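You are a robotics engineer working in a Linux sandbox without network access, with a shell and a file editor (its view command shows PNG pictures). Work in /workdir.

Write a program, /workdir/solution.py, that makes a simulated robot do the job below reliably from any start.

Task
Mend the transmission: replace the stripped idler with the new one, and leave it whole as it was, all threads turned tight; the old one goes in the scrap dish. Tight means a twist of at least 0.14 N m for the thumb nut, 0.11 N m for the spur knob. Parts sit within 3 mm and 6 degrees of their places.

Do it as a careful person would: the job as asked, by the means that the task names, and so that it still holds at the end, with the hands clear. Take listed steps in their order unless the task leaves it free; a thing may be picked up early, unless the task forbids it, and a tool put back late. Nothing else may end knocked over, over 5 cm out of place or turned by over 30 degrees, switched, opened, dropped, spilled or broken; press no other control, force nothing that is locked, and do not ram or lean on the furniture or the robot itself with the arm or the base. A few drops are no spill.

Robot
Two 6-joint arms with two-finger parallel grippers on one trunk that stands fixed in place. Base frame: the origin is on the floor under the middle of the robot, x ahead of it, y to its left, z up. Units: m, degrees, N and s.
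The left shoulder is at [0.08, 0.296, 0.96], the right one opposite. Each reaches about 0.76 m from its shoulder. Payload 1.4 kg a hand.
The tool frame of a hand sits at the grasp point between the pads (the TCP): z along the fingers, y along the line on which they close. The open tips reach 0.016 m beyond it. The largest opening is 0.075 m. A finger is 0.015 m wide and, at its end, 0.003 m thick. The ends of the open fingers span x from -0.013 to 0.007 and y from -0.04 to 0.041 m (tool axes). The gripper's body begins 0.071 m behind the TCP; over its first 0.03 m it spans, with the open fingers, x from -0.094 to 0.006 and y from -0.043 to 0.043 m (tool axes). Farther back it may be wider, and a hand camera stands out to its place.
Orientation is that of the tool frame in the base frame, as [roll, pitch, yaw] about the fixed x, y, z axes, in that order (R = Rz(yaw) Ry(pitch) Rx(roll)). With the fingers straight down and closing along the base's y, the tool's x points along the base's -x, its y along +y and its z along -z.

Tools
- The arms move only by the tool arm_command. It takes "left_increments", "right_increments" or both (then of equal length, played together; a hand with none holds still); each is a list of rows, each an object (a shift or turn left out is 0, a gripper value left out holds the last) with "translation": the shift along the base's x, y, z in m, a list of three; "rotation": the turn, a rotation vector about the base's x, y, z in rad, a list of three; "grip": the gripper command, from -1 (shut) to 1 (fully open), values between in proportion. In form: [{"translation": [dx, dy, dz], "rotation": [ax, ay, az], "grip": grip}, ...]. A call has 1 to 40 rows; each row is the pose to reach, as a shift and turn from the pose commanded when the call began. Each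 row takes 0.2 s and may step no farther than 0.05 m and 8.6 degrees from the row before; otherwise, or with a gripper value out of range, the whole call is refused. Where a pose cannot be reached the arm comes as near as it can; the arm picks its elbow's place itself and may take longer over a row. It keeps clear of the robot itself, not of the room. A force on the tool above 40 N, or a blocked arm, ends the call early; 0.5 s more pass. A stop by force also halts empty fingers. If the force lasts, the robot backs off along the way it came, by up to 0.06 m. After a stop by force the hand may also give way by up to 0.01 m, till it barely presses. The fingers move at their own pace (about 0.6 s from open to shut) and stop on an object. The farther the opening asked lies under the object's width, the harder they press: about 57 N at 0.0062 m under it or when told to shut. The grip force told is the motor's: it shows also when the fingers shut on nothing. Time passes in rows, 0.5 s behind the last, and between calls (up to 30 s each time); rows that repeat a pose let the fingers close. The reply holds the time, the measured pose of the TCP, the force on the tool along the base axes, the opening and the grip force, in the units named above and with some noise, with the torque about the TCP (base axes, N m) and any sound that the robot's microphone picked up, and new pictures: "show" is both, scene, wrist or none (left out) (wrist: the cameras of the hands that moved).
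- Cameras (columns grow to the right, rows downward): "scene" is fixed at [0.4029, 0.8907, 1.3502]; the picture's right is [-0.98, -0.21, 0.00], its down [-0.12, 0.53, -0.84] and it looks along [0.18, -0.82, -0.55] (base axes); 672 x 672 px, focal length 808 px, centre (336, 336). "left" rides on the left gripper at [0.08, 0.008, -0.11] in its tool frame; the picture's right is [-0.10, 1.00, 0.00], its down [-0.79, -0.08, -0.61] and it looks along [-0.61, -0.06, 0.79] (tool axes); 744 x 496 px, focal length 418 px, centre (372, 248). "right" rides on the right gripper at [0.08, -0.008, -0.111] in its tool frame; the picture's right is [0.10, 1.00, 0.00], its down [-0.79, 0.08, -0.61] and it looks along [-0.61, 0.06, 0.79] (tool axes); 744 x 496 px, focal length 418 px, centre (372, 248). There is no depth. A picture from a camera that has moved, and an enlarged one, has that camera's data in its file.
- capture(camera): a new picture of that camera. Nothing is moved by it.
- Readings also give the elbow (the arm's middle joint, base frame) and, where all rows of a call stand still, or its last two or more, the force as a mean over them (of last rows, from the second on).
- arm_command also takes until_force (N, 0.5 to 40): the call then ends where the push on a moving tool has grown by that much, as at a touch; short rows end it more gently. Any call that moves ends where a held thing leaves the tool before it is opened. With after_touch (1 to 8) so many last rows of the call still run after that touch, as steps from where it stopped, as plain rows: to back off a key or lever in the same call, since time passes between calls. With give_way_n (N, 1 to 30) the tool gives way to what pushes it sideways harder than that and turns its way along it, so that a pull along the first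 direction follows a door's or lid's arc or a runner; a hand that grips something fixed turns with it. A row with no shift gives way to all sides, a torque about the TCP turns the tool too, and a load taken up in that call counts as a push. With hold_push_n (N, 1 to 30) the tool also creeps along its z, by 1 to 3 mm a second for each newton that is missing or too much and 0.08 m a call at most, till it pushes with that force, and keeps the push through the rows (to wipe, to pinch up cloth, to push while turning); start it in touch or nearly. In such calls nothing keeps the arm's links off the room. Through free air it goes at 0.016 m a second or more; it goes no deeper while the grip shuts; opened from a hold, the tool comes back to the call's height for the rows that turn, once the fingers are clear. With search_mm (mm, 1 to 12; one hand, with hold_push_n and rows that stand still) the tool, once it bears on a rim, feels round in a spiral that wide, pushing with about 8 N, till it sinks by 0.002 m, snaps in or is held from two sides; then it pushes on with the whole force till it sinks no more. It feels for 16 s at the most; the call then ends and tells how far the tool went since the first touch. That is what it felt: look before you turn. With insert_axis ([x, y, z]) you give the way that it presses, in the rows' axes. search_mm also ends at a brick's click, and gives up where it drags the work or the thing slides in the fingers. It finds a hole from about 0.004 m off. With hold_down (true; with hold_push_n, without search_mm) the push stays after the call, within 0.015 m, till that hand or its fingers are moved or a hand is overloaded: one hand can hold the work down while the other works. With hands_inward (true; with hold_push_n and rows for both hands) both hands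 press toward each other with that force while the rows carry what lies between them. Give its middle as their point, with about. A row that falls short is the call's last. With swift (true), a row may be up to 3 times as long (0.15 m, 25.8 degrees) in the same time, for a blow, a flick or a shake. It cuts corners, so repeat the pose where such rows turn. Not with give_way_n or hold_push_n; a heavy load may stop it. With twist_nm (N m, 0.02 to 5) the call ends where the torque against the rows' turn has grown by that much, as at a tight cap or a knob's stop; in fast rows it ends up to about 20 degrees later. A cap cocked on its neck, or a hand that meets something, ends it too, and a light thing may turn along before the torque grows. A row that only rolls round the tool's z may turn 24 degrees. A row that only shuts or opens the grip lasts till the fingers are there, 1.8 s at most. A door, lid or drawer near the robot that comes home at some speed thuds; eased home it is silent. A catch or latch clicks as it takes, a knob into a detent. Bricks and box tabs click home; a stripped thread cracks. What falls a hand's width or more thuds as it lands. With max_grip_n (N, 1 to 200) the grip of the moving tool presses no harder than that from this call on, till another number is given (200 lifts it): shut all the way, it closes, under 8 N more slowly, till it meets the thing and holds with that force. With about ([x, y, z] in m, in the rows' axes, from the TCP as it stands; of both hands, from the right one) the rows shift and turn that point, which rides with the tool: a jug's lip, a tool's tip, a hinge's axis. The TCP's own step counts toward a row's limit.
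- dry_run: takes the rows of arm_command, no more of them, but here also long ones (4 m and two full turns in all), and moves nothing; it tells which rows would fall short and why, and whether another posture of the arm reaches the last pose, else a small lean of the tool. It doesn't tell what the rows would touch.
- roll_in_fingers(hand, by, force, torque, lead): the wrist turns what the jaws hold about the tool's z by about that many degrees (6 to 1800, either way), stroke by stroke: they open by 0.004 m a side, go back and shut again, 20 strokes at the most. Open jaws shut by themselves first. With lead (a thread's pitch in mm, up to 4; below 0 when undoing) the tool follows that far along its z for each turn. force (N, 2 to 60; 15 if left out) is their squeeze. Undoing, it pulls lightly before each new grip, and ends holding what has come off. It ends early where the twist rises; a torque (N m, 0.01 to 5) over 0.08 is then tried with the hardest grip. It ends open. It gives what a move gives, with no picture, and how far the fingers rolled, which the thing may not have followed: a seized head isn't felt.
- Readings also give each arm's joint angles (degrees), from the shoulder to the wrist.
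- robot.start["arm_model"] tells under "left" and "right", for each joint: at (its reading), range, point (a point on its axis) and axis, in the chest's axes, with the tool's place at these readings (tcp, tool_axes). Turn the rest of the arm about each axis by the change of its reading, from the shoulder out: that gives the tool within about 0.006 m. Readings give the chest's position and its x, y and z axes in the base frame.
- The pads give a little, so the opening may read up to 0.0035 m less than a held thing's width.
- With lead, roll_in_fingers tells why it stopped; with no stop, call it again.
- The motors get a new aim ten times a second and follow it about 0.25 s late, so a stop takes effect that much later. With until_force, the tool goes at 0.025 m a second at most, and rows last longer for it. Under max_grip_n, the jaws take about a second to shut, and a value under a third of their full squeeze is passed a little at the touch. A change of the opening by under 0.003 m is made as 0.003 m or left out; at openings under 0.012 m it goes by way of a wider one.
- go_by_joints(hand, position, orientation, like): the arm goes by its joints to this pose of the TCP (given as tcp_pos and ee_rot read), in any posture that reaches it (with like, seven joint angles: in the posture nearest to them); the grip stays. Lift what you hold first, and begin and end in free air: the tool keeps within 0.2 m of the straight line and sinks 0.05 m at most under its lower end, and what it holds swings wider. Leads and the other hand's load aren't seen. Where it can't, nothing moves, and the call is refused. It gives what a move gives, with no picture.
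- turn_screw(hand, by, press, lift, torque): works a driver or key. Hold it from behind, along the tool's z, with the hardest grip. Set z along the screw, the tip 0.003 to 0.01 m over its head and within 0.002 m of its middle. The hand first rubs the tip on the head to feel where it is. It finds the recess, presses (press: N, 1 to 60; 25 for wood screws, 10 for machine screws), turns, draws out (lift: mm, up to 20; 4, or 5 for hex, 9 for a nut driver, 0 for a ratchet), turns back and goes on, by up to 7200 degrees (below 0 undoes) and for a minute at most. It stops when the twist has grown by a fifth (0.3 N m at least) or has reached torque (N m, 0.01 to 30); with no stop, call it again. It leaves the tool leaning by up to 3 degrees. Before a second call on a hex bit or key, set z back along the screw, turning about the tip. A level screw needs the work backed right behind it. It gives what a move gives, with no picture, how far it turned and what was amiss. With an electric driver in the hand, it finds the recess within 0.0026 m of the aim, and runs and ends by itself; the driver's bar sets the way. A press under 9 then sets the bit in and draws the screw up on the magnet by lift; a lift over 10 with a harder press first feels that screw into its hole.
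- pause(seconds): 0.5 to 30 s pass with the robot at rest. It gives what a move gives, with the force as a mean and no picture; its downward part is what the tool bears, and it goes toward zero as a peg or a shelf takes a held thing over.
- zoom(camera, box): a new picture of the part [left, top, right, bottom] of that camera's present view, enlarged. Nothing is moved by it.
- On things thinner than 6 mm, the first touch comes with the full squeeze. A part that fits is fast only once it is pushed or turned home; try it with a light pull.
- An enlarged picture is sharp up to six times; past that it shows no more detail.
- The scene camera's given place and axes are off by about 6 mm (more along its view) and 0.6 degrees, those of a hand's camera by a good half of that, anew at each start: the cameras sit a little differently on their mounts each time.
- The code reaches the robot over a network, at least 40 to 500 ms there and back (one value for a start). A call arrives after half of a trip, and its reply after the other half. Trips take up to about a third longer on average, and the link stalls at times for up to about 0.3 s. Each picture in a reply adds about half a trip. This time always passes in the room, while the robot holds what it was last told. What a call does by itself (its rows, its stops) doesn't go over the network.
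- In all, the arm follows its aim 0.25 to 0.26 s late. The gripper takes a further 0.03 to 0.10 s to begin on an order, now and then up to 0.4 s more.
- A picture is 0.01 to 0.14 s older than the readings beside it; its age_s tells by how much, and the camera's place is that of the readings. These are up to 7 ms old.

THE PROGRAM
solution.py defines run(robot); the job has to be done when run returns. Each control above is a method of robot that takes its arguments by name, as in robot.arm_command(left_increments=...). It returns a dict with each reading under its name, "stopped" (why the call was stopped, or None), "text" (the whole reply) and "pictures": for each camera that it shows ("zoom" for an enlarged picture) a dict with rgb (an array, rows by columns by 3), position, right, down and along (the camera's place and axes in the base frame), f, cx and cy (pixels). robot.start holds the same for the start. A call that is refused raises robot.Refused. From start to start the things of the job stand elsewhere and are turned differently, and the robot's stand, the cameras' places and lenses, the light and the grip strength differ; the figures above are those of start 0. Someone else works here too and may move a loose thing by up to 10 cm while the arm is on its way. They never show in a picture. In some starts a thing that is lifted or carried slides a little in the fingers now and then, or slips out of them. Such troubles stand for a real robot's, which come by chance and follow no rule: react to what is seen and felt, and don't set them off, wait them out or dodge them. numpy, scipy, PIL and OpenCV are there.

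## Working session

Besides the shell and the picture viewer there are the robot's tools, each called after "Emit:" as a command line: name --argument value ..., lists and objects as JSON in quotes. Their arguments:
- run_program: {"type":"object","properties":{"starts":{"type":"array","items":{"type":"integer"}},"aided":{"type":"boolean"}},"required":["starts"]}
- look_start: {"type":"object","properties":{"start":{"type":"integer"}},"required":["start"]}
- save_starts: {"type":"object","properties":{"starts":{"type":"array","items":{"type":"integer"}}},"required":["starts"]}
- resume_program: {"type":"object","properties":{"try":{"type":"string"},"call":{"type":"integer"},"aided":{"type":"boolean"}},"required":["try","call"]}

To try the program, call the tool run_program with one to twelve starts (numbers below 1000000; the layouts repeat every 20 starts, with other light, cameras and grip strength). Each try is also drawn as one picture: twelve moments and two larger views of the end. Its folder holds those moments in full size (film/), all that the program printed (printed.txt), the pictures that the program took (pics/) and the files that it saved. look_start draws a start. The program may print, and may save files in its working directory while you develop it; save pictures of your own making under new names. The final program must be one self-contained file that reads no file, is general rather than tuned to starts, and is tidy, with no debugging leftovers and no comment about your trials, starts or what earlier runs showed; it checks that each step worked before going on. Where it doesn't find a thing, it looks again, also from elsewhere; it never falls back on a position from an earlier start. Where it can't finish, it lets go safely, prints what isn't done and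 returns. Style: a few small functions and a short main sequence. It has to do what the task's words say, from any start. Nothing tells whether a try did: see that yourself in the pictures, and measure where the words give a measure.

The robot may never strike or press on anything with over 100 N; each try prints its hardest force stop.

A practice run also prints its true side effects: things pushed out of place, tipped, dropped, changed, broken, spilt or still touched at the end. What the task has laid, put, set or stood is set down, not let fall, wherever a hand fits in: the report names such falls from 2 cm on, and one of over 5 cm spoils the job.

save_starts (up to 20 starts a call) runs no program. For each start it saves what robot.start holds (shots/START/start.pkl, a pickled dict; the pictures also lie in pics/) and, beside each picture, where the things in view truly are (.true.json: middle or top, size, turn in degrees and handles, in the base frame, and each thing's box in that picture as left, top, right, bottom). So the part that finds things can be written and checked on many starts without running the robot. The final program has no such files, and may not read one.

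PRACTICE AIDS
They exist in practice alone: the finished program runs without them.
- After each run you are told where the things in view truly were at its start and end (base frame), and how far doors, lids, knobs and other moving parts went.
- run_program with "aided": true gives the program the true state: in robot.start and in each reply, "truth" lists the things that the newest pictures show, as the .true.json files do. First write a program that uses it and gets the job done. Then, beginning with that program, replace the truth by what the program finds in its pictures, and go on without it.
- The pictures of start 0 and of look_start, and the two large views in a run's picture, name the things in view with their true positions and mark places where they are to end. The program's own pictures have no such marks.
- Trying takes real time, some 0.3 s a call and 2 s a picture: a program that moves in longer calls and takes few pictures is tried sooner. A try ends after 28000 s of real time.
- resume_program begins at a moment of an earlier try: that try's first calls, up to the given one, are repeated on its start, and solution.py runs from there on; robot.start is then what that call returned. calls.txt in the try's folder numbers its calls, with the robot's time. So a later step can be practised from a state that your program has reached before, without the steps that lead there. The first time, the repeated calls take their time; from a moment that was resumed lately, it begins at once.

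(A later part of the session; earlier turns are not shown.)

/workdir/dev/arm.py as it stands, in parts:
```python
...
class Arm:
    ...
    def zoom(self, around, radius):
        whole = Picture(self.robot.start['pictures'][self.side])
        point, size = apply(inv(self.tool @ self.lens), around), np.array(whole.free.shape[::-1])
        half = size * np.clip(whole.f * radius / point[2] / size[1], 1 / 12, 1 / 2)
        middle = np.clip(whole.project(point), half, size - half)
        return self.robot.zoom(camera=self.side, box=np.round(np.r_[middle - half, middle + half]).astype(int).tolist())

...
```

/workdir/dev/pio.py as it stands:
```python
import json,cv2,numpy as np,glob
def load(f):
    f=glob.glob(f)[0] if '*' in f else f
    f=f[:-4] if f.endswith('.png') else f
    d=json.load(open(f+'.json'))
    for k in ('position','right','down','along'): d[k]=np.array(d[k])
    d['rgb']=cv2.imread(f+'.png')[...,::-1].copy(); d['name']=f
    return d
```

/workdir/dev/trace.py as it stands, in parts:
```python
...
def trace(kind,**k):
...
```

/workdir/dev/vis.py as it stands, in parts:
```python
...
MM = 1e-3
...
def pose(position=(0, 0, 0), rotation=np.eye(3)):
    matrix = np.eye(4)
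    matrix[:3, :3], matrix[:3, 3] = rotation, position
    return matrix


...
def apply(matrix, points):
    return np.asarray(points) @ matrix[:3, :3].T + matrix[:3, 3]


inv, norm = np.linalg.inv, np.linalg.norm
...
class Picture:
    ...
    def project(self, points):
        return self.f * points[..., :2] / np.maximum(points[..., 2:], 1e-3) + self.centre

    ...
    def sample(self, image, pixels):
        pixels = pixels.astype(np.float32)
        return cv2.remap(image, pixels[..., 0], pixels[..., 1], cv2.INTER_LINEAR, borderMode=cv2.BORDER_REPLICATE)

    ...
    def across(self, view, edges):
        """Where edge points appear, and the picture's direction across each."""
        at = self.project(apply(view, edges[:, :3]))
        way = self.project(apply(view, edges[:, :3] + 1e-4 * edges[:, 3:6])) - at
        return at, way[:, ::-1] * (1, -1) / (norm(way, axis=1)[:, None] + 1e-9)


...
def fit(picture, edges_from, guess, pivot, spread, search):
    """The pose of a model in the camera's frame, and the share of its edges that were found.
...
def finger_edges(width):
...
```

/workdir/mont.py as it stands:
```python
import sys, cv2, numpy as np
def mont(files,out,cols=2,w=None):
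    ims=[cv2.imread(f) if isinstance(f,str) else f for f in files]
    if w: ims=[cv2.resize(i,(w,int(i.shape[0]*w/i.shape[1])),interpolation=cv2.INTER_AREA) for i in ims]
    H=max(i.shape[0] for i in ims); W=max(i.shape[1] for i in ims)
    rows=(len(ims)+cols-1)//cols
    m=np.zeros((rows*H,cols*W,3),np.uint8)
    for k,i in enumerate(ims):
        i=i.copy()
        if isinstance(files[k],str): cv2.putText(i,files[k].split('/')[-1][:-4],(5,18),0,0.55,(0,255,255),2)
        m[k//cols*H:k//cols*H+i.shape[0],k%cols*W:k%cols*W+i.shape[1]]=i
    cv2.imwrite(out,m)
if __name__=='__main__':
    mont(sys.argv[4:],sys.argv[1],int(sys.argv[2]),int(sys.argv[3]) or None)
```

Emit:
run_program --starts '[0,1,2,3,4,5,6,7,8,9]' --aided true

```text
start 0: the program ran to its end; ended at 13 s after 13 calls; force stops 0; side effects: none; picture: runs/009_start0/film.png
truly, at the start (base frame, m): idler middle [0.559, 0.036, 0.749], turned 127.0 degrees; transmission cover middle [0.56, 0.202, 0.775], turned -90.0 degrees; spur gear middle [0.56, 0.232, 0.796], turned -90.0 degrees; thumb nut middle [0.56, 0.272, 0.793], turned -90.0 degrees; thumb nut middle [0.56, 0.132, 0.793], turned -90.0 degrees; spur knob middle [0.56, 0.232, 0.81], turned -90.0 degrees; gear scrap top [0.528, -0.086, 0.744], turned -138.0 degrees; scrap dish middle [0.528, -0.086, 0.752], turned -138.0 degrees
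truly, at the end (base frame, m): idler middle [0.559, 0.036, 0.749], turned 127.0 degrees; transmission cover middle [0.56, 0.202, 0.775], turned -90.0 degrees; spur gear middle [0.56, 0.232, 0.796], turned -90.0 degrees; thumb nut middle [0.56, 0.272, 0.793], turned -90.0 degrees; thumb nut middle [0.56, 0.132, 0.793], turned -90.0 degrees; spur knob middle [0.56, 0.232, 0.81], turned -90.0 degrees; gear scrap top [0.528, -0.086, 0.744], turned -138.0 degrees; scrap dish middle [0.528, -0.086, 0.752], turned -138.0 degrees
False
True

start 1: the program ran to its end; ended at 11 s after 13 calls; force stops 0; side effects: none; picture: runs/009_start1/film.png
truly, at the start (base frame, m): idler middle [0.286, 0.04, 0.749], turned -134.0 degrees; transmission cover middle [0.41, 0.102, 0.775], turned -90.0 degrees; spur gear middle [0.41, 0.132, 0.796], turned -90.0 degrees; thumb nut middle [0.41, 0.172, 0.793], turned -90.0 degrees; thumb nut middle [0.41, 0.032, 0.793], turned -90.0 degrees; spur knob middle [0.41, 0.132, 0.81], turned -90.0 degrees; gear scrap top [0.442, -0.207, 0.744], turned -76.0 degrees; scrap dish middle [0.442, -0.207, 0.752], turned -76.0 degrees
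truly, at the end (base frame, m): idler middle [0.286, 0.04, 0.749], turned -134.0 degrees; transmission cover middle [0.41, 0.102, 0.775], turned -90.0 degrees; spur gear middle [0.41, 0.132, 0.796], turned -90.0 degrees; thumb nut middle [0.41, 0.172, 0.793], turned -90.0 degrees; thumb nut middle [0.41, 0.032, 0.793], turned -90.0 degrees; spur knob middle [0.41, 0.132, 0.81], turned -90.0 degrees; gear scrap top [0.442, -0.207, 0.744], turned -76.0 degrees; scrap dish middle [0.442, -0.207, 0.752], turned -76.0 degrees; leaflet middle [0.712, 0.115, 0.873], turned -74.0 degrees
False
True

start 2: the program ran to its end; ended at 10 s after 13 calls; force stops 0; side effects: none; picture: runs/009_start2/film.png
truly, at the start (base frame, m): idler middle [0.333, -0.038, 0.749], turned -23.0 degrees; transmission cover middle [0.51, 0.102, 0.775], turned -90.0 degrees; spur gear middle [0.51, 0.132, 0.796], turned -90.0 degrees; thumb nut middle [0.51, 0.172, 0.793], turned -90.0 degrees; thumb nut middle [0.51, 0.032, 0.793], turned -90.0 degrees; spur knob middle [0.51, 0.132, 0.81], turned -90.0 degrees; gear scrap top [0.525, -0.21, 0.744], turned -91.0 degrees; scrap dish middle [0.525, -0.21, 0.752], turned -91.0 degrees
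truly, at the end (base frame, m): idler middle [0.333, -0.038, 0.749], turned -23.0 degrees; transmission cover middle [0.51, 0.102, 0.775], turned -90.0 degrees; spur gear middle [0.51, 0.132, 0.796], turned -90.0 degrees; thumb nut middle [0.51, 0.172, 0.793], turned -90.0 degrees; thumb nut middle [0.51, 0.032, 0.793], turned -90.0 degrees; spur knob middle [0.51, 0.132, 0.81], turned -90.0 degrees; gear scrap top [0.525, -0.21, 0.744], turned -91.0 degrees; scrap dish middle [0.525, -0.21, 0.752], turned -91.0 degrees
False
True

start 3: the program ran to its end; ended at 12 s after 13 calls; force stops 0; side effects: none; picture: runs/009_start3/film.png
truly, at the start (base frame, m): idler middle [0.337, 0.302, 0.749], turned -113.0 degrees; transmission cover middle [0.51, 0.202, 0.775], turned -90.0 degrees; spur gear middle [0.51, 0.232, 0.796], turned -90.0 degrees; thumb nut middle [0.51, 0.272, 0.793], turned -90.0 degrees; thumb nut middle [0.51, 0.132, 0.793], turned -90.0 degrees; spur knob middle [0.51, 0.232, 0.81], turned -90.0 degrees; gear scrap top [0.498, -0.032, 0.744], turned 52.0 degrees; scrap dish middle [0.498, -0.032, 0.752], turned 52.0 degrees
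truly, at the end (base frame, m): idler middle [0.337, 0.302, 0.749], turned -113.0 degrees; transmission cover middle [0.51, 0.202, 0.775], turned -90.0 degrees; spur gear middle [0.51, 0.232, 0.796], turned -90.0 degrees; thumb nut middle [0.51, 0.272, 0.793], turned -90.0 degrees; thumb nut middle [0.51, 0.132, 0.793], turned -90.0 degrees; spur knob middle [0.51, 0.232, 0.81], turned -90.0 degrees; gear scrap top [0.498, -0.032, 0.744], turned 52.0 degrees; scrap dish middle [0.498, -0.032, 0.752], turned 52.0 degrees
True
True

start 4: the program ran to its end; ended at 12 s after 13 calls; force stops 0; side effects: none; picture: runs/009_start4/film.png
truly, at the start (base frame, m): idler middle [0.442, -0.056, 0.749], turned 21.0 degrees; transmission cover middle [0.41, 0.102, 0.775], turned -90.0 degrees; spur gear middle [0.41, 0.132, 0.796], turned -90.0 degrees; thumb nut middle [0.41, 0.172, 0.793], turned -90.0 degrees; thumb nut middle [0.41, 0.032, 0.793], turned -90.0 degrees; spur knob middle [0.41, 0.132, 0.81], turned -90.0 degrees; gear scrap top [0.579, -0.105, 0.744], turned -120.0 degrees; leaflet middle [0.68, 0.211, 0.873], turned -84.0 degrees; scrap dish middle [0.579, -0.105, 0.752], turned -120.0 degrees
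truly, at the end (base frame, m): idler middle [0.442, -0.056, 0.749], turned 21.0 degrees; transmission cover middle [0.41, 0.102, 0.775], turned -90.0 degrees; spur gear middle [0.41, 0.132, 0.796], turned -90.0 degrees; thumb nut middle [0.41, 0.172, 0.793], turned -90.0 degrees; thumb nut middle [0.41, 0.032, 0.793], turned -90.0 degrees; spur knob middle [0.41, 0.132, 0.81], turned -90.0 degrees; gear scrap top [0.579, -0.105, 0.744], turned -120.0 degrees; scrap dish middle [0.579, -0.105, 0.752], turned -120.0 degrees; leaflet middle [0.68, 0.211, 0.873], turned -84.0 degrees
True
False

start 5: the program ran to its end; ended at 10 s after 13 calls; force stops 0; side effects: none; picture: runs/009_start5/film.png
truly, at the start (base frame, m): idler middle [0.53, 0.12, 0.749], turned -153.0 degrees; transmission cover middle [0.46, 0.252, 0.775], turned -90.0 degrees; spur gear middle [0.46, 0.282, 0.796], turned -90.0 degrees; thumb nut middle [0.46, 0.322, 0.793], turned -90.0 degrees; thumb nut middle [0.46, 0.182, 0.793], turned -90.0 degrees; spur knob middle [0.46, 0.282, 0.81], turned -90.0 degrees; gear scrap top [0.54, -0.082, 0.744], turned -63.0 degrees; scrap dish middle [0.54, -0.082, 0.752], turned -63.0 degrees
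truly, at the end (base frame, m): idler middle [0.53, 0.12, 0.749], turned -153.0 degrees; transmission cover middle [0.46, 0.252, 0.775], turned -90.0 degrees; spur gear middle [0.46, 0.282, 0.796], turned -90.0 degrees; thumb nut middle [0.46, 0.322, 0.793], turned -90.0 degrees; thumb nut middle [0.46, 0.182, 0.793], turned -90.0 degrees; spur knob middle [0.46, 0.282, 0.81], turned -90.0 degrees; gear scrap top [0.54, -0.082, 0.744], turned -63.0 degrees; scrap dish middle [0.54, -0.082, 0.752], turned -63.0 degrees
True
False

start 6: the program ran to its end; ended at 10 s after 13 calls; force stops 0; side effects: none; picture: runs/009_start6/film.png
truly, at the start (base frame, m): idler middle [0.305, -0.043, 0.749], turned -52.0 degrees; transmission cover middle [0.41, 0.102, 0.775], turned -90.0 degrees; spur gear middle [0.41, 0.132, 0.796], turned -90.0 degrees; thumb nut middle [0.41, 0.172, 0.793], turned -90.0 degrees; thumb nut middle [0.41, 0.032, 0.793], turned -90.0 degrees; spur knob middle [0.41, 0.132, 0.81], turned -90.0 degrees; gear scrap top [0.469, -0.237, 0.744], turned -57.0 degrees; leaflet middle [0.615, 0.226, 0.873], turned -88.0 degrees; scrap dish middle [0.469, -0.237, 0.752], turned -57.0 degrees
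truly, at the end (base frame, m): idler middle [0.305, -0.043, 0.749], turned -52.0 degrees; transmission cover middle [0.41, 0.102, 0.775], turned -90.0 degrees; spur gear middle [0.41, 0.132, 0.796], turned -90.0 degrees; thumb nut middle [0.41, 0.172, 0.793], turned -90.0 degrees; thumb nut middle [0.41, 0.032, 0.793], turned -90.0 degrees; spur knob middle [0.41, 0.132, 0.81], turned -90.0 degrees; gear scrap top [0.469, -0.237, 0.744], turned -57.0 degrees; scrap dish middle [0.469, -0.237, 0.752], turned -57.0 degrees; leaflet middle [0.615, 0.226, 0.873], turned -88.0 degrees
True
False

start 7: the program ran to its end; ended at 11 s after 13 calls; force stops 0; side effects: none; picture: runs/009_start7/film.png
truly, at the start (base frame, m): idler middle [0.324, -0.003, 0.749], turned 34.0 degrees; transmission cover middle [0.36, 0.152, 0.775], turned -90.0 degrees; spur gear middle [0.36, 0.182, 0.796], turned -90.0 degrees; thumb nut middle [0.36, 0.222, 0.793], turned -90.0 degrees; thumb nut middle [0.36, 0.082, 0.793], turned -90.0 degrees; spur knob middle [0.36, 0.182, 0.81], turned -90.0 degrees; gear scrap top [0.462, -0.045, 0.744], turned -99.0 degrees; scrap dish middle [0.462, -0.045, 0.752], turned -99.0 degrees; leaflet middle [0.639, 0.17, 0.873], turned -87.0 degrees
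truly, at the end (base frame, m): idler middle [0.324, -0.003, 0.749], turned 34.0 degrees; transmission cover middle [0.36, 0.152, 0.775], turned -90.0 degrees; spur gear middle [0.36, 0.182, 0.796], turned -90.0 degrees; thumb nut middle [0.36, 0.222, 0.793], turned -90.0 degrees; thumb nut middle [0.36, 0.082, 0.793], turned -90.0 degrees; spur knob middle [0.36, 0.182, 0.81], turned -90.0 degrees; gear scrap top [0.462, -0.045, 0.744], turned -99.0 degrees; scrap dish middle [0.462, -0.045, 0.752], turned -99.0 degrees; leaflet middle [0.639, 0.17, 0.873], turned -87.0 degrees
False
True

start 8: the program ran to its end; ended at 15 s after 13 calls; force stops 0; side effects: none; picture: runs/009_start8/film.png
truly, at the start (base frame, m): idler middle [0.283, 0.011, 0.749], turned 175.0 degrees; transmission cover middle [0.41, 0.202, 0.775], turned -90.0 degrees; spur gear middle [0.41, 0.232, 0.796], turned -90.0 degrees; thumb nut middle [0.41, 0.272, 0.793], turned -90.0 degrees; thumb nut middle [0.41, 0.132, 0.793], turned -90.0 degrees; spur knob middle [0.41, 0.232, 0.81], turned -90.0 degrees; gear scrap top [0.4, 0.007, 0.744], turned -24.0 degrees; scrap dish middle [0.4, 0.007, 0.752], turned -24.0 degrees; leaflet middle [0.627, 0.219, 0.873], turned -85.0 degrees
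truly, at the end (base frame, m): idler middle [0.283, 0.011, 0.749], turned 175.0 degrees; transmission cover middle [0.41, 0.202, 0.775], turned -90.0 degrees; spur gear middle [0.41, 0.232, 0.796], turned -90.0 degrees; thumb nut middle [0.41, 0.272, 0.793], turned -90.0 degrees; thumb nut middle [0.41, 0.132, 0.793], turned -90.0 degrees; spur knob middle [0.41, 0.232, 0.81], turned -90.0 degrees; gear scrap top [0.4, 0.007, 0.744], turned -24.0 degrees; scrap dish middle [0.4, 0.007, 0.752], turned -24.0 degrees; leaflet middle [0.627, 0.219, 0.873], turned -85.0 degrees
True
False

start 9: the program ran to its end; ended at 12 s after 13 calls; force stops 0; side effects: none; picture: runs/009_start9/film.png
truly, at the start (base frame, m): idler middle [0.394, 0.073, 0.749], turned -170.0 degrees; transmission cover middle [0.41, 0.202, 0.775], turned -90.0 degrees; spur gear middle [0.41, 0.232, 0.796], turned -90.0 degrees; thumb nut middle [0.41, 0.272, 0.793], turned -90.0 degrees; thumb nut middle [0.41, 0.132, 0.793], turned -90.0 degrees; spur knob middle [0.41, 0.232, 0.81], turned -90.0 degrees; gear scrap top [0.357, -0.076, 0.744], turned 175.0 degrees; scrap dish middle [0.357, -0.076, 0.752], turned 175.0 degrees; leaflet middle [0.653, 0.194, 0.873], turned -89.0 degrees
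truly, at the end (base frame, m): idler middle [0.394, 0.073, 0.749], turned -170.0 degrees; transmission cover middle [0.41, 0.202, 0.775], turned -90.0 degrees; spur gear middle [0.41, 0.232, 0.796], turned -90.0 degrees; thumb nut middle [0.41, 0.272, 0.793], turned -90.0 degrees; thumb nut middle [0.41, 0.132, 0.793], turned -90.0 degrees; spur knob middle [0.41, 0.232, 0.81], turned -90.0 degrees; gear scrap top [0.357, -0.076, 0.744], turned 175.0 degrees; scrap dish middle [0.357, -0.076, 0.752], turned 175.0 degrees; leaflet middle [0.653, 0.194, 0.873], turned -89.0 degrees
False
False
```

```bash
cd /workdir; ls runs/009_start0/pics | tr '\n' ' '; python3 mont.py /tmp/m1.png 4 480 runs/009_start{0,1,4,9}/pics/003_zoom.png $(for s in 0 1 4 9; do ls runs/009_start$s/pics/*zoom.png | tail -1; done) $(for s in 0 1 4 9; do ls runs/009_start$s/pics/*_left.png | sed -n 2p; done) $(for s in 0 1 4 9; do ls runs/009_start$s/pics/*_left.png | sed -n 3p; done) $(for s in 0 1 4 9; do ls runs/009_start$s/pics/*_right.png | sed -n 3p; done)
```

```text
000_left.json 000_left.png 000_right.json 000_right.png 000_scene.json 000_scene.png 002_zoom.json 002_zoom.png 003_right.json 003_right.png 005_right.json 005_right.png 009_zoom.json 009_zoom.png 010_left.json 010_left.png 012_left.json 012_left.png 015_left.json 015_left.png [ WARN:0@0.009] global loadsave.cpp:275 findDecoder imread_('runs/009_start0/pics/003_zoom.png'): can't open/read file: check file path/integrity
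[ WARN:0@0.009] global loadsave.cpp:275 findDecoder imread_('runs/009_start1/pics/003_zoom.png'): can't open/read file: check file path/integrity
[ WARN:0@0.009] global loadsave.cpp:275 findDecoder imread_('runs/009_start4/pics/003_zoom.png'): can't open/read file: check file path/integrity
[ WARN:0@0.009] global loadsave.cpp:275 findDecoder imread_('runs/009_start9/pics/003_zoom.png'): can't open/read file: check file path/integrity
Traceback (most recent call last):
  File "/workdir/mont.py", line 14, in <module>
    mont(sys.argv[4:],sys.argv[1],int(sys.argv[2]),int(sys.argv[3]) or None)
    ~~~~^^^^^^^^^^^^^^^^^^^^^^^^^^^^^^^^^^^^^^^^^^^^^^^^^^^^^^^^^^^^^^^^^^^^
  File "/workdir/mont.py", line 4, in mont
    if w: ims=[cv2.resize(i,(w,int(i.shape[0]*w/i.shape[1])),interpolation=cv2.INTER_AREA) for i in ims]
                                   ^^^^^^^
AttributeError: 'NoneType' object has no attribute 'shape'
```

View /tmp/m1.png

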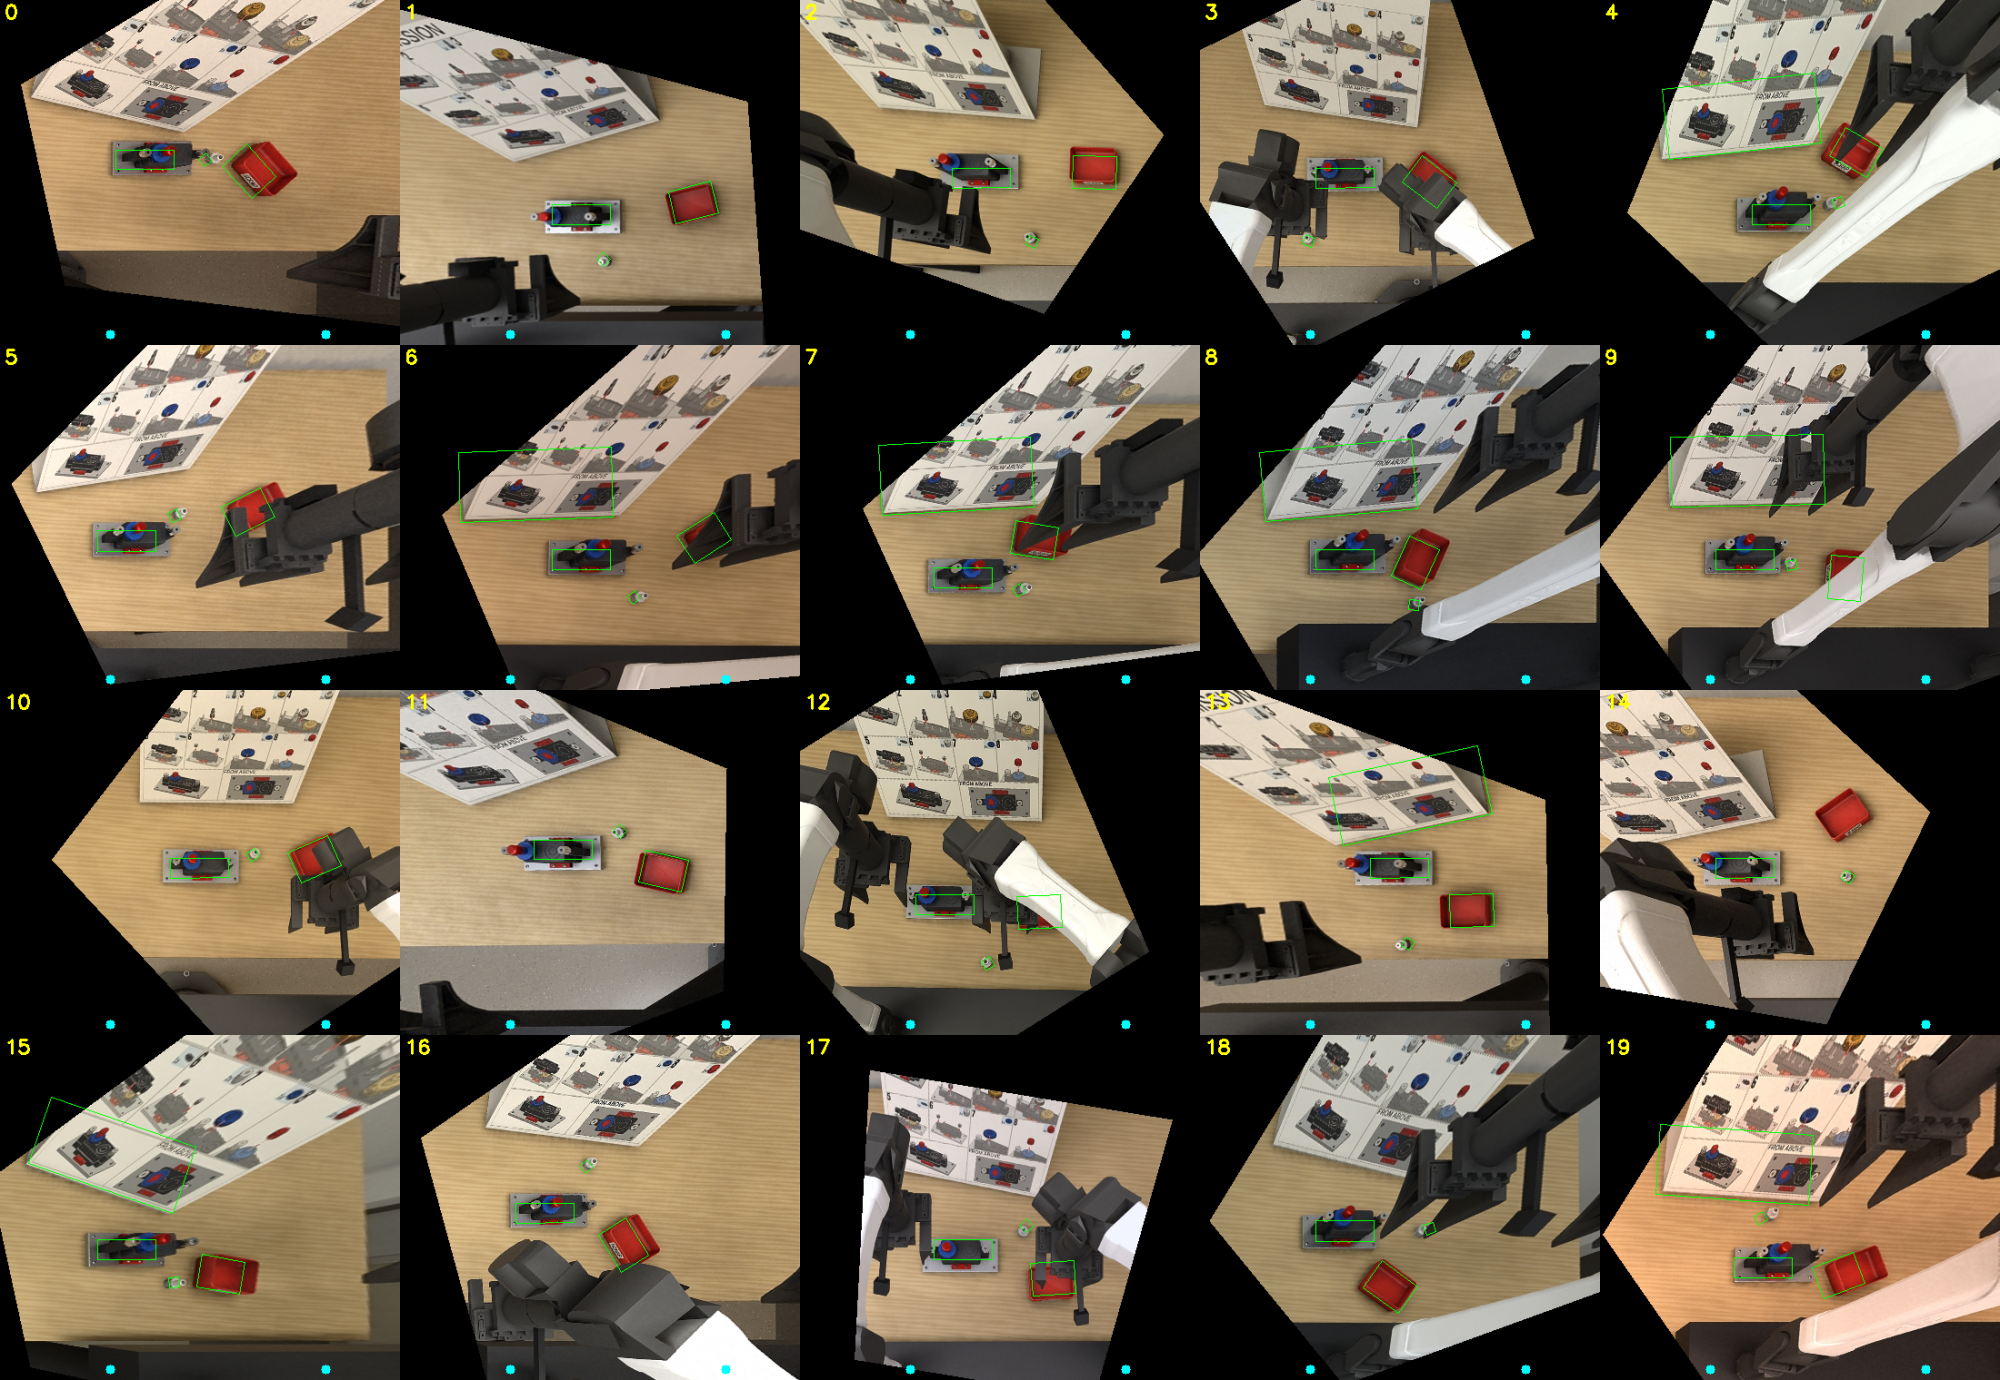

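```bash
cd /workdir; python3 mont.py /tmp/m1.png 4 440 $(for s in 0 1 4 9; do ls runs/009_start$s/pics/*zoom.png | head -1; done) $(for s in 0 1 4 9; do ls runs/009_start$s/pics/*zoom.png | tail -1; done) $(for s in 0 1 4 9; do ls runs/009_start$s/pics/*_left.png | sed -n 2p; done) $(for s in 0 1 4 9; do ls runs/009_start$s/pics/*_left.png | sed -n 3p; done) $(for s in 0 1 4 9; do ls runs/009_start$s/pics/*_right.png | sed -n 3p; done)
```

```text
(no output)
```

View /tmp/m1.png

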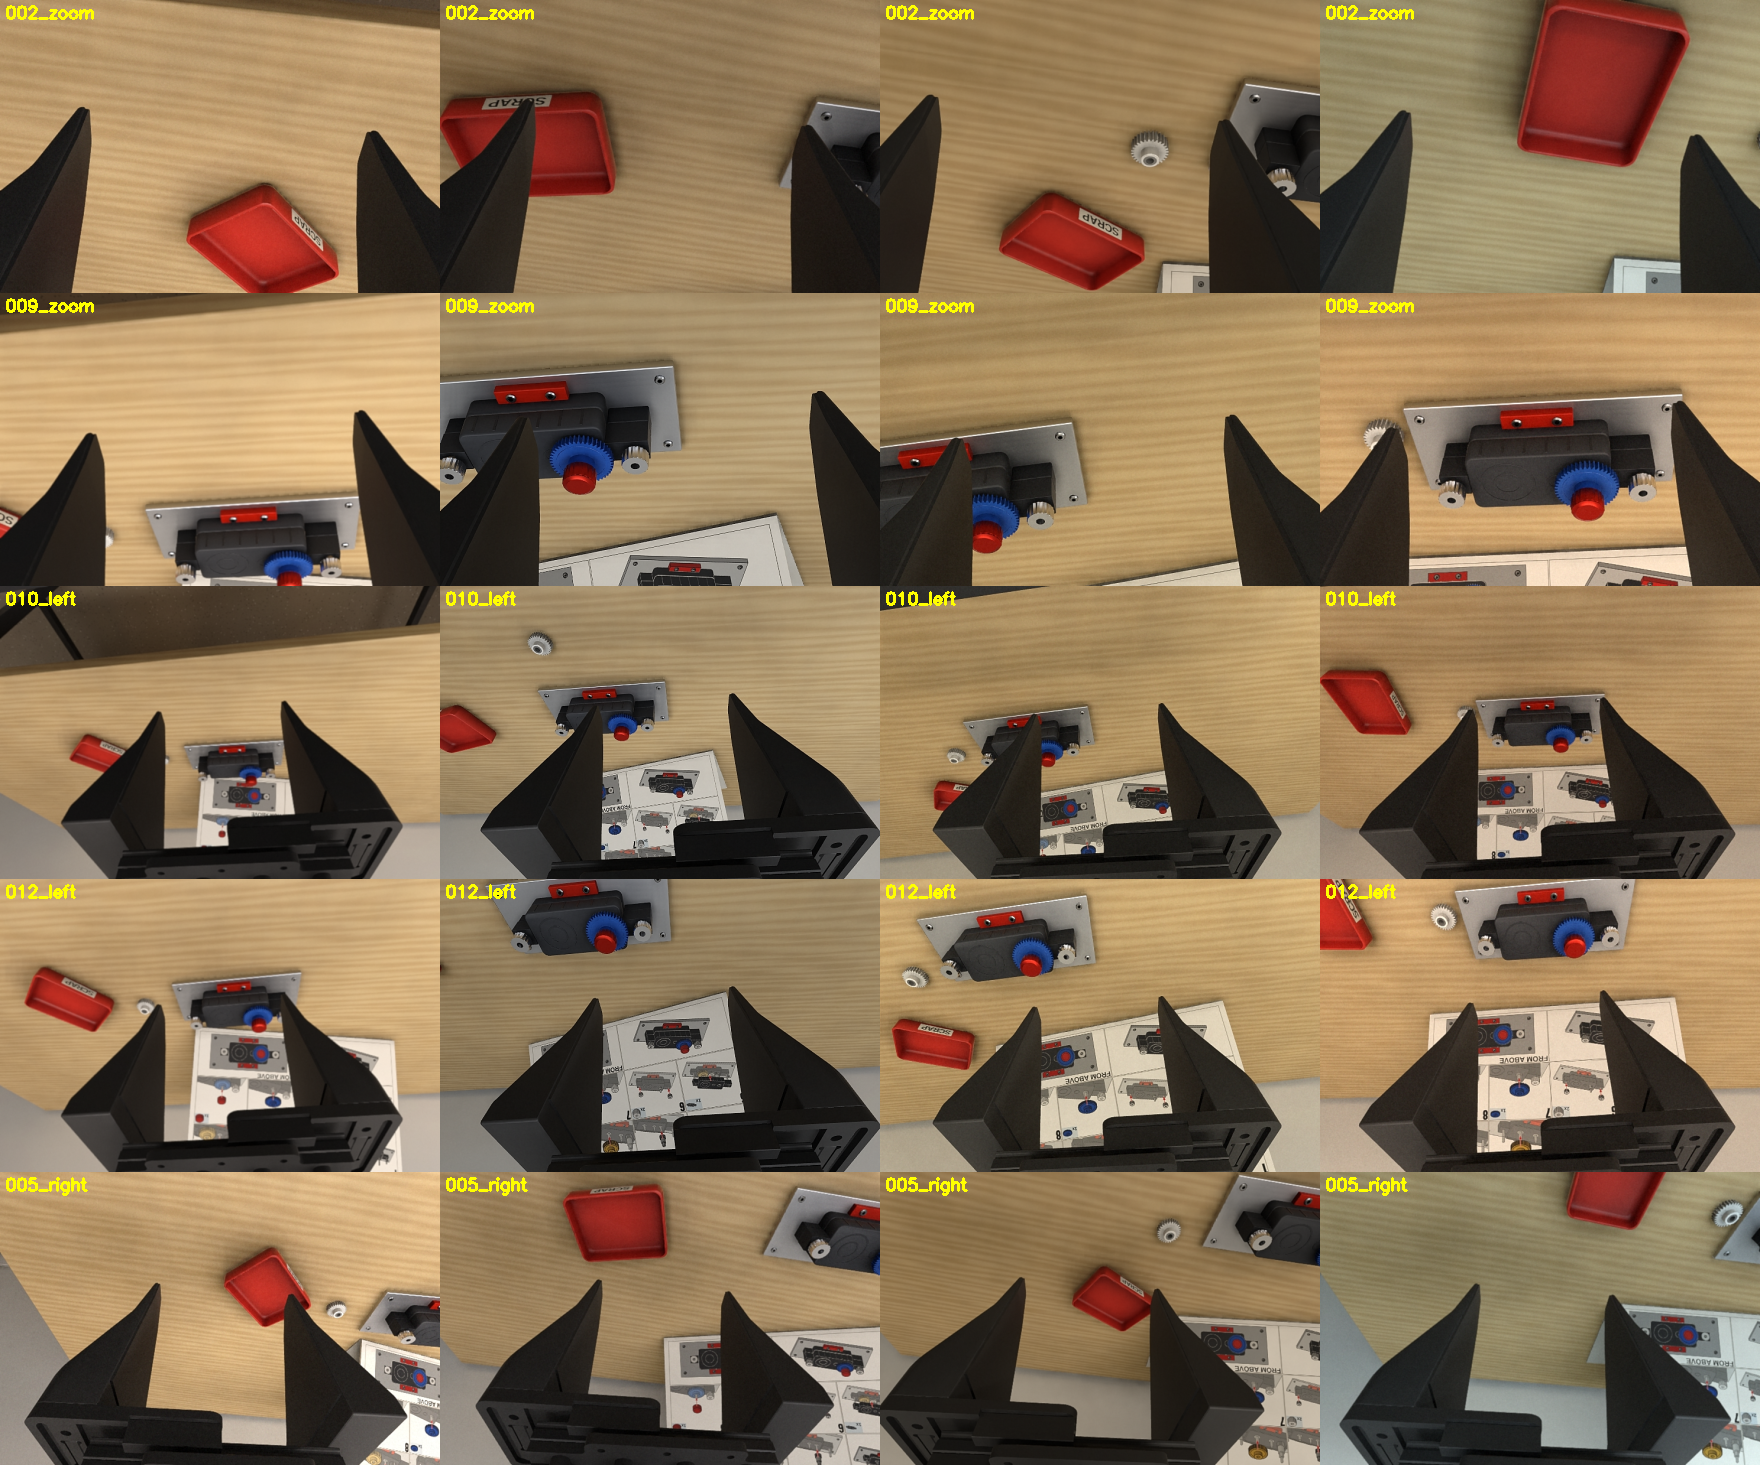

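```bash
cd /workdir; cat > dev/f3.py <<'EOF'
from pfit import *
import pickle
from scipy.spatial.transform import Rotation as Ro
GRASP = np.array([-0.5, 0, 10.5]) * MM
for s in range(10):
  R=f'/workdir/runs/009_start{s}/pics/'
  st=pickle.load(open(f'/workdir/shots/{s}/start.pkl','rb'))
  for side,z,w in (('right',0,1),('left',-1,1)):
    tool=pose(st[side+'_tcp_pos'],Ro.from_euler('xyz',st[side+'_ee_rot'],degrees=True).as_matrix())
    lens=inv(tool)@Picture(st['pictures'][side]).pose
    pz=Picture(load(sorted(glob.glob(R+'*zoom.png'))[z])); pw=Picture(load(sorted(glob.glob(R+f'*_{side}.png'))[w]))
    E=lambda v: finger_edges(0.0749)
    v0,q0=fit(Picture(st['pictures'][side]),E,inv(lens),GRASP,(4*MM,0.001),40)
    v1,q1=fit(pw,E,inv(lens),GRASP,(4*MM,0.001),40)
    v2,q2=fit(pz,E,v1,GRASP,(4*MM,0.001),16)
    v3,q3=fit(pz,E,inv(lens),GRASP,(4*MM,0.001),90)
    print(s,side,*[f'{q:.2f} {(inv(v)-lens)[:3,3]*1e3}' for v,q in ((v0,q0),(v1,q1),(v2,q2),(v3,q3))])
    if s==0 and side=='right':
        im=pz.rgb[...,::-1].copy(); 
        for a in pz.across(v2,E(0))[0]: cv2.circle(im,tuple(np.round(a).astype(int)),1,(0,255,0),-1)
        cv2.imwrite('/tmp/m1.png',cv2.resize(im,None,fx=2,fy=2))
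EOF
cd dev; python3 f3.py
```

```text
0 right 0.94 [-1.5  -2.12  2.87] 0.94 [-1.53 -2.09  3.  ] 0.69 [-1.44 -2.13  2.67] 0.69 [-1.43 -2.13  2.65]
0 left 0.99 [ 6.03 -0.78 -3.59] 0.99 [ 6.07 -0.76 -3.46] 0.72 [ 6.36 -0.67 -4.3 ] 0.72 [ 6.36 -0.67 -4.27]
1 right 0.86 [-0.13 -1.87 -2.79] 0.93 [-0.15 -1.9  -2.58] 0.68 [ 0.04 -1.92 -2.96] 0.68 [ 0.04 -1.92 -2.91]
1 left 0.94 [-4.32 -3.03  3.97] 0.92 [-4.31 -3.05  4.02] 0.70 [-4.24 -3.04  4.05] 0.70 [-4.23 -3.04  4.04]
2 right 0.91 [-1.74 -4.27 -1.05] 0.97 [-1.74 -4.28 -1.05] 0.66 [-1.71 -4.33 -1.21] 0.66 [-1.71 -4.33 -1.2 ]
2 left 0.99 [ 3.52  0.61 -4.42] 0.97 [ 3.55  0.6  -4.39] 0.73 [ 3.63  0.66 -4.82] 0.73 [ 3.62  0.66 -4.77]
3 right 0.87 [-3.52  1.75  2.37] 0.88 [-3.52  1.76  2.36] 0.74 [-3.45  1.73  2.15] 0.74 [-3.43  1.73  2.14]
3 left 0.90 [ 1.63 -2.55 -2.37] 0.92 [ 1.67 -2.54 -2.24] 0.72 [ 1.68 -2.54 -3.3 ] 0.71 [ 1.68 -2.54 -3.28]
4 right 0.94 [-3.78  5.97  2.26] 0.98 [-3.79  5.96  2.31] 0.72 [-3.79  5.98  1.84] 0.71 [-3.78  5.98  1.81]
4 left 0.95 [ 5.71  2.24 -1.56] 0.86 [ 5.7   2.24 -1.51] 0.64 [ 5.91  2.25 -1.85] 0.64 [ 5.9   2.25 -1.81]
5 right 0.95 [-0.35  2.12  2.54] 0.95 [-0.31  2.13  2.55] 0.70 [-0.3   2.1   2.53] 0.70 [-0.28  2.1   2.5 ]
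5 left 0.98 [ 2.12  0.09 -0.92] 0.95 [ 2.23  0.14 -0.81] 0.67 [ 2.37  0.2  -1.41] 0.68 [ 2.38  0.2  -1.4 ]
6 right 0.90 [-0.51  2.09  1.52] 0.98 [-0.52  2.09  1.64] 0.70 [-0.4   2.07  1.49] 0.70 [-0.39  2.07  1.49]
6 left 0.86 [-3.71  2.23  5.61] 0.88 [-3.62  2.22  5.43] 0.58 [-3.37  2.25  5.23] 0.58 [-3.36  2.25  5.18]
7 right 0.91 [2.92 2.09 3.08] 0.93 [2.95 2.12 3.13] 0.65 [2.96 2.11 2.64] 0.64 [2.96 2.12 2.61]
7 left 0.99 [ 0.23 -1.4  -0.85] 0.98 [ 0.19 -1.4  -0.74] 0.74 [ 0.38 -1.35 -1.05] 0.74 [ 0.39 -1.35 -1.04]
8 right 0.90 [-5.76  1.95  3.66] 0.95 [-5.77  1.94  3.76] 0.70 [-5.75  1.94  3.52] 0.70 [-5.73  1.94  3.51]
8 left 0.91 [-10.17   1.89   3.53] 0.94 [-10.19   1.87   3.66] 0.62 [-10.12   1.82   3.69] 0.59 [-10.07   1.81   3.68]
9 right 0.86 [-1.76 -2.64  4.82] 0.89 [-1.65 -2.62  5.01] 0.69 [-1.55 -2.67  4.66] 0.69 [-1.53 -2.67  4.63]
9 left 0.92 [-0.14  1.12  2.04] 0.92 [-0.16  1.12  2.29] 0.63 [-0.15  1.14  2.08] 0.62 [-0.14  1.14  2.03]
```

```bash
cd /workdir; cat > dev/f4.py <<'EOF'
from pfit import *
import pickle
R='/workdir/runs/008_start18/pics/'
TR,log=pickle.load(open('/workdir/runs/008_start18/trace.pkl','rb'))
def view_for(k,wide,zoom):
    pw=Picture(load(R+f'{wide:03d}_left'));pz=Picture(load(R+f'{zoom:03d}_zoom'))
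    return pz, inv(pz.pose)@pw.pose@TR[k]['view']
def rect(p,v,z,cy,h,cx=0,n=600):
    g=np.linspace(-h,h,n)
    P=np.stack(np.broadcast_arrays(cx+g[:,None],cy+g[None,:],z),-1)*MM
    im=p.sample(p.rgb[...,::-1].copy(),p.project(apply(v,P)))
    return (255*(im/255.)**.6).astype(np.uint8)
def circ(im,h,rs,n=600):
    for r in rs:
        for a in np.radians(np.arange(0,360,10)): cv2.circle(im,(int(round(n/2-.5+r*n/2/h*np.cos(a))),int(round(n/2-.5+r*n/2/h*np.sin(a)))),1,(0,255,0),-1)
    return im
ims=[]
p,v=view_for(3,15,18); ims+=[circ(rect(p,v,77,30,15),15,(8.8,11.5)),circ(rect(p,v,74,30,15),15,(11.5,))]
p,v=view_for(4,101,102); ims+=[circ(rect(p,v,63,30,12),12,(9.5,5.4)),circ(rect(p,v,55,30,25),25,(23,20.75,17.5))]
p,v=view_for(6,127,129); ims+=[circ(rect(p,v,61,70,12),12,(9.5,3))]
pw=Picture(load(R+'275_left')); ims+=[circ(rect(pw,TR[9]['view'],46,30,30),30,(8,))]
mont(ims,'/tmp/m1.png',3)
EOF
cd dev; python3 f4.py
```

```text
(no output)
```

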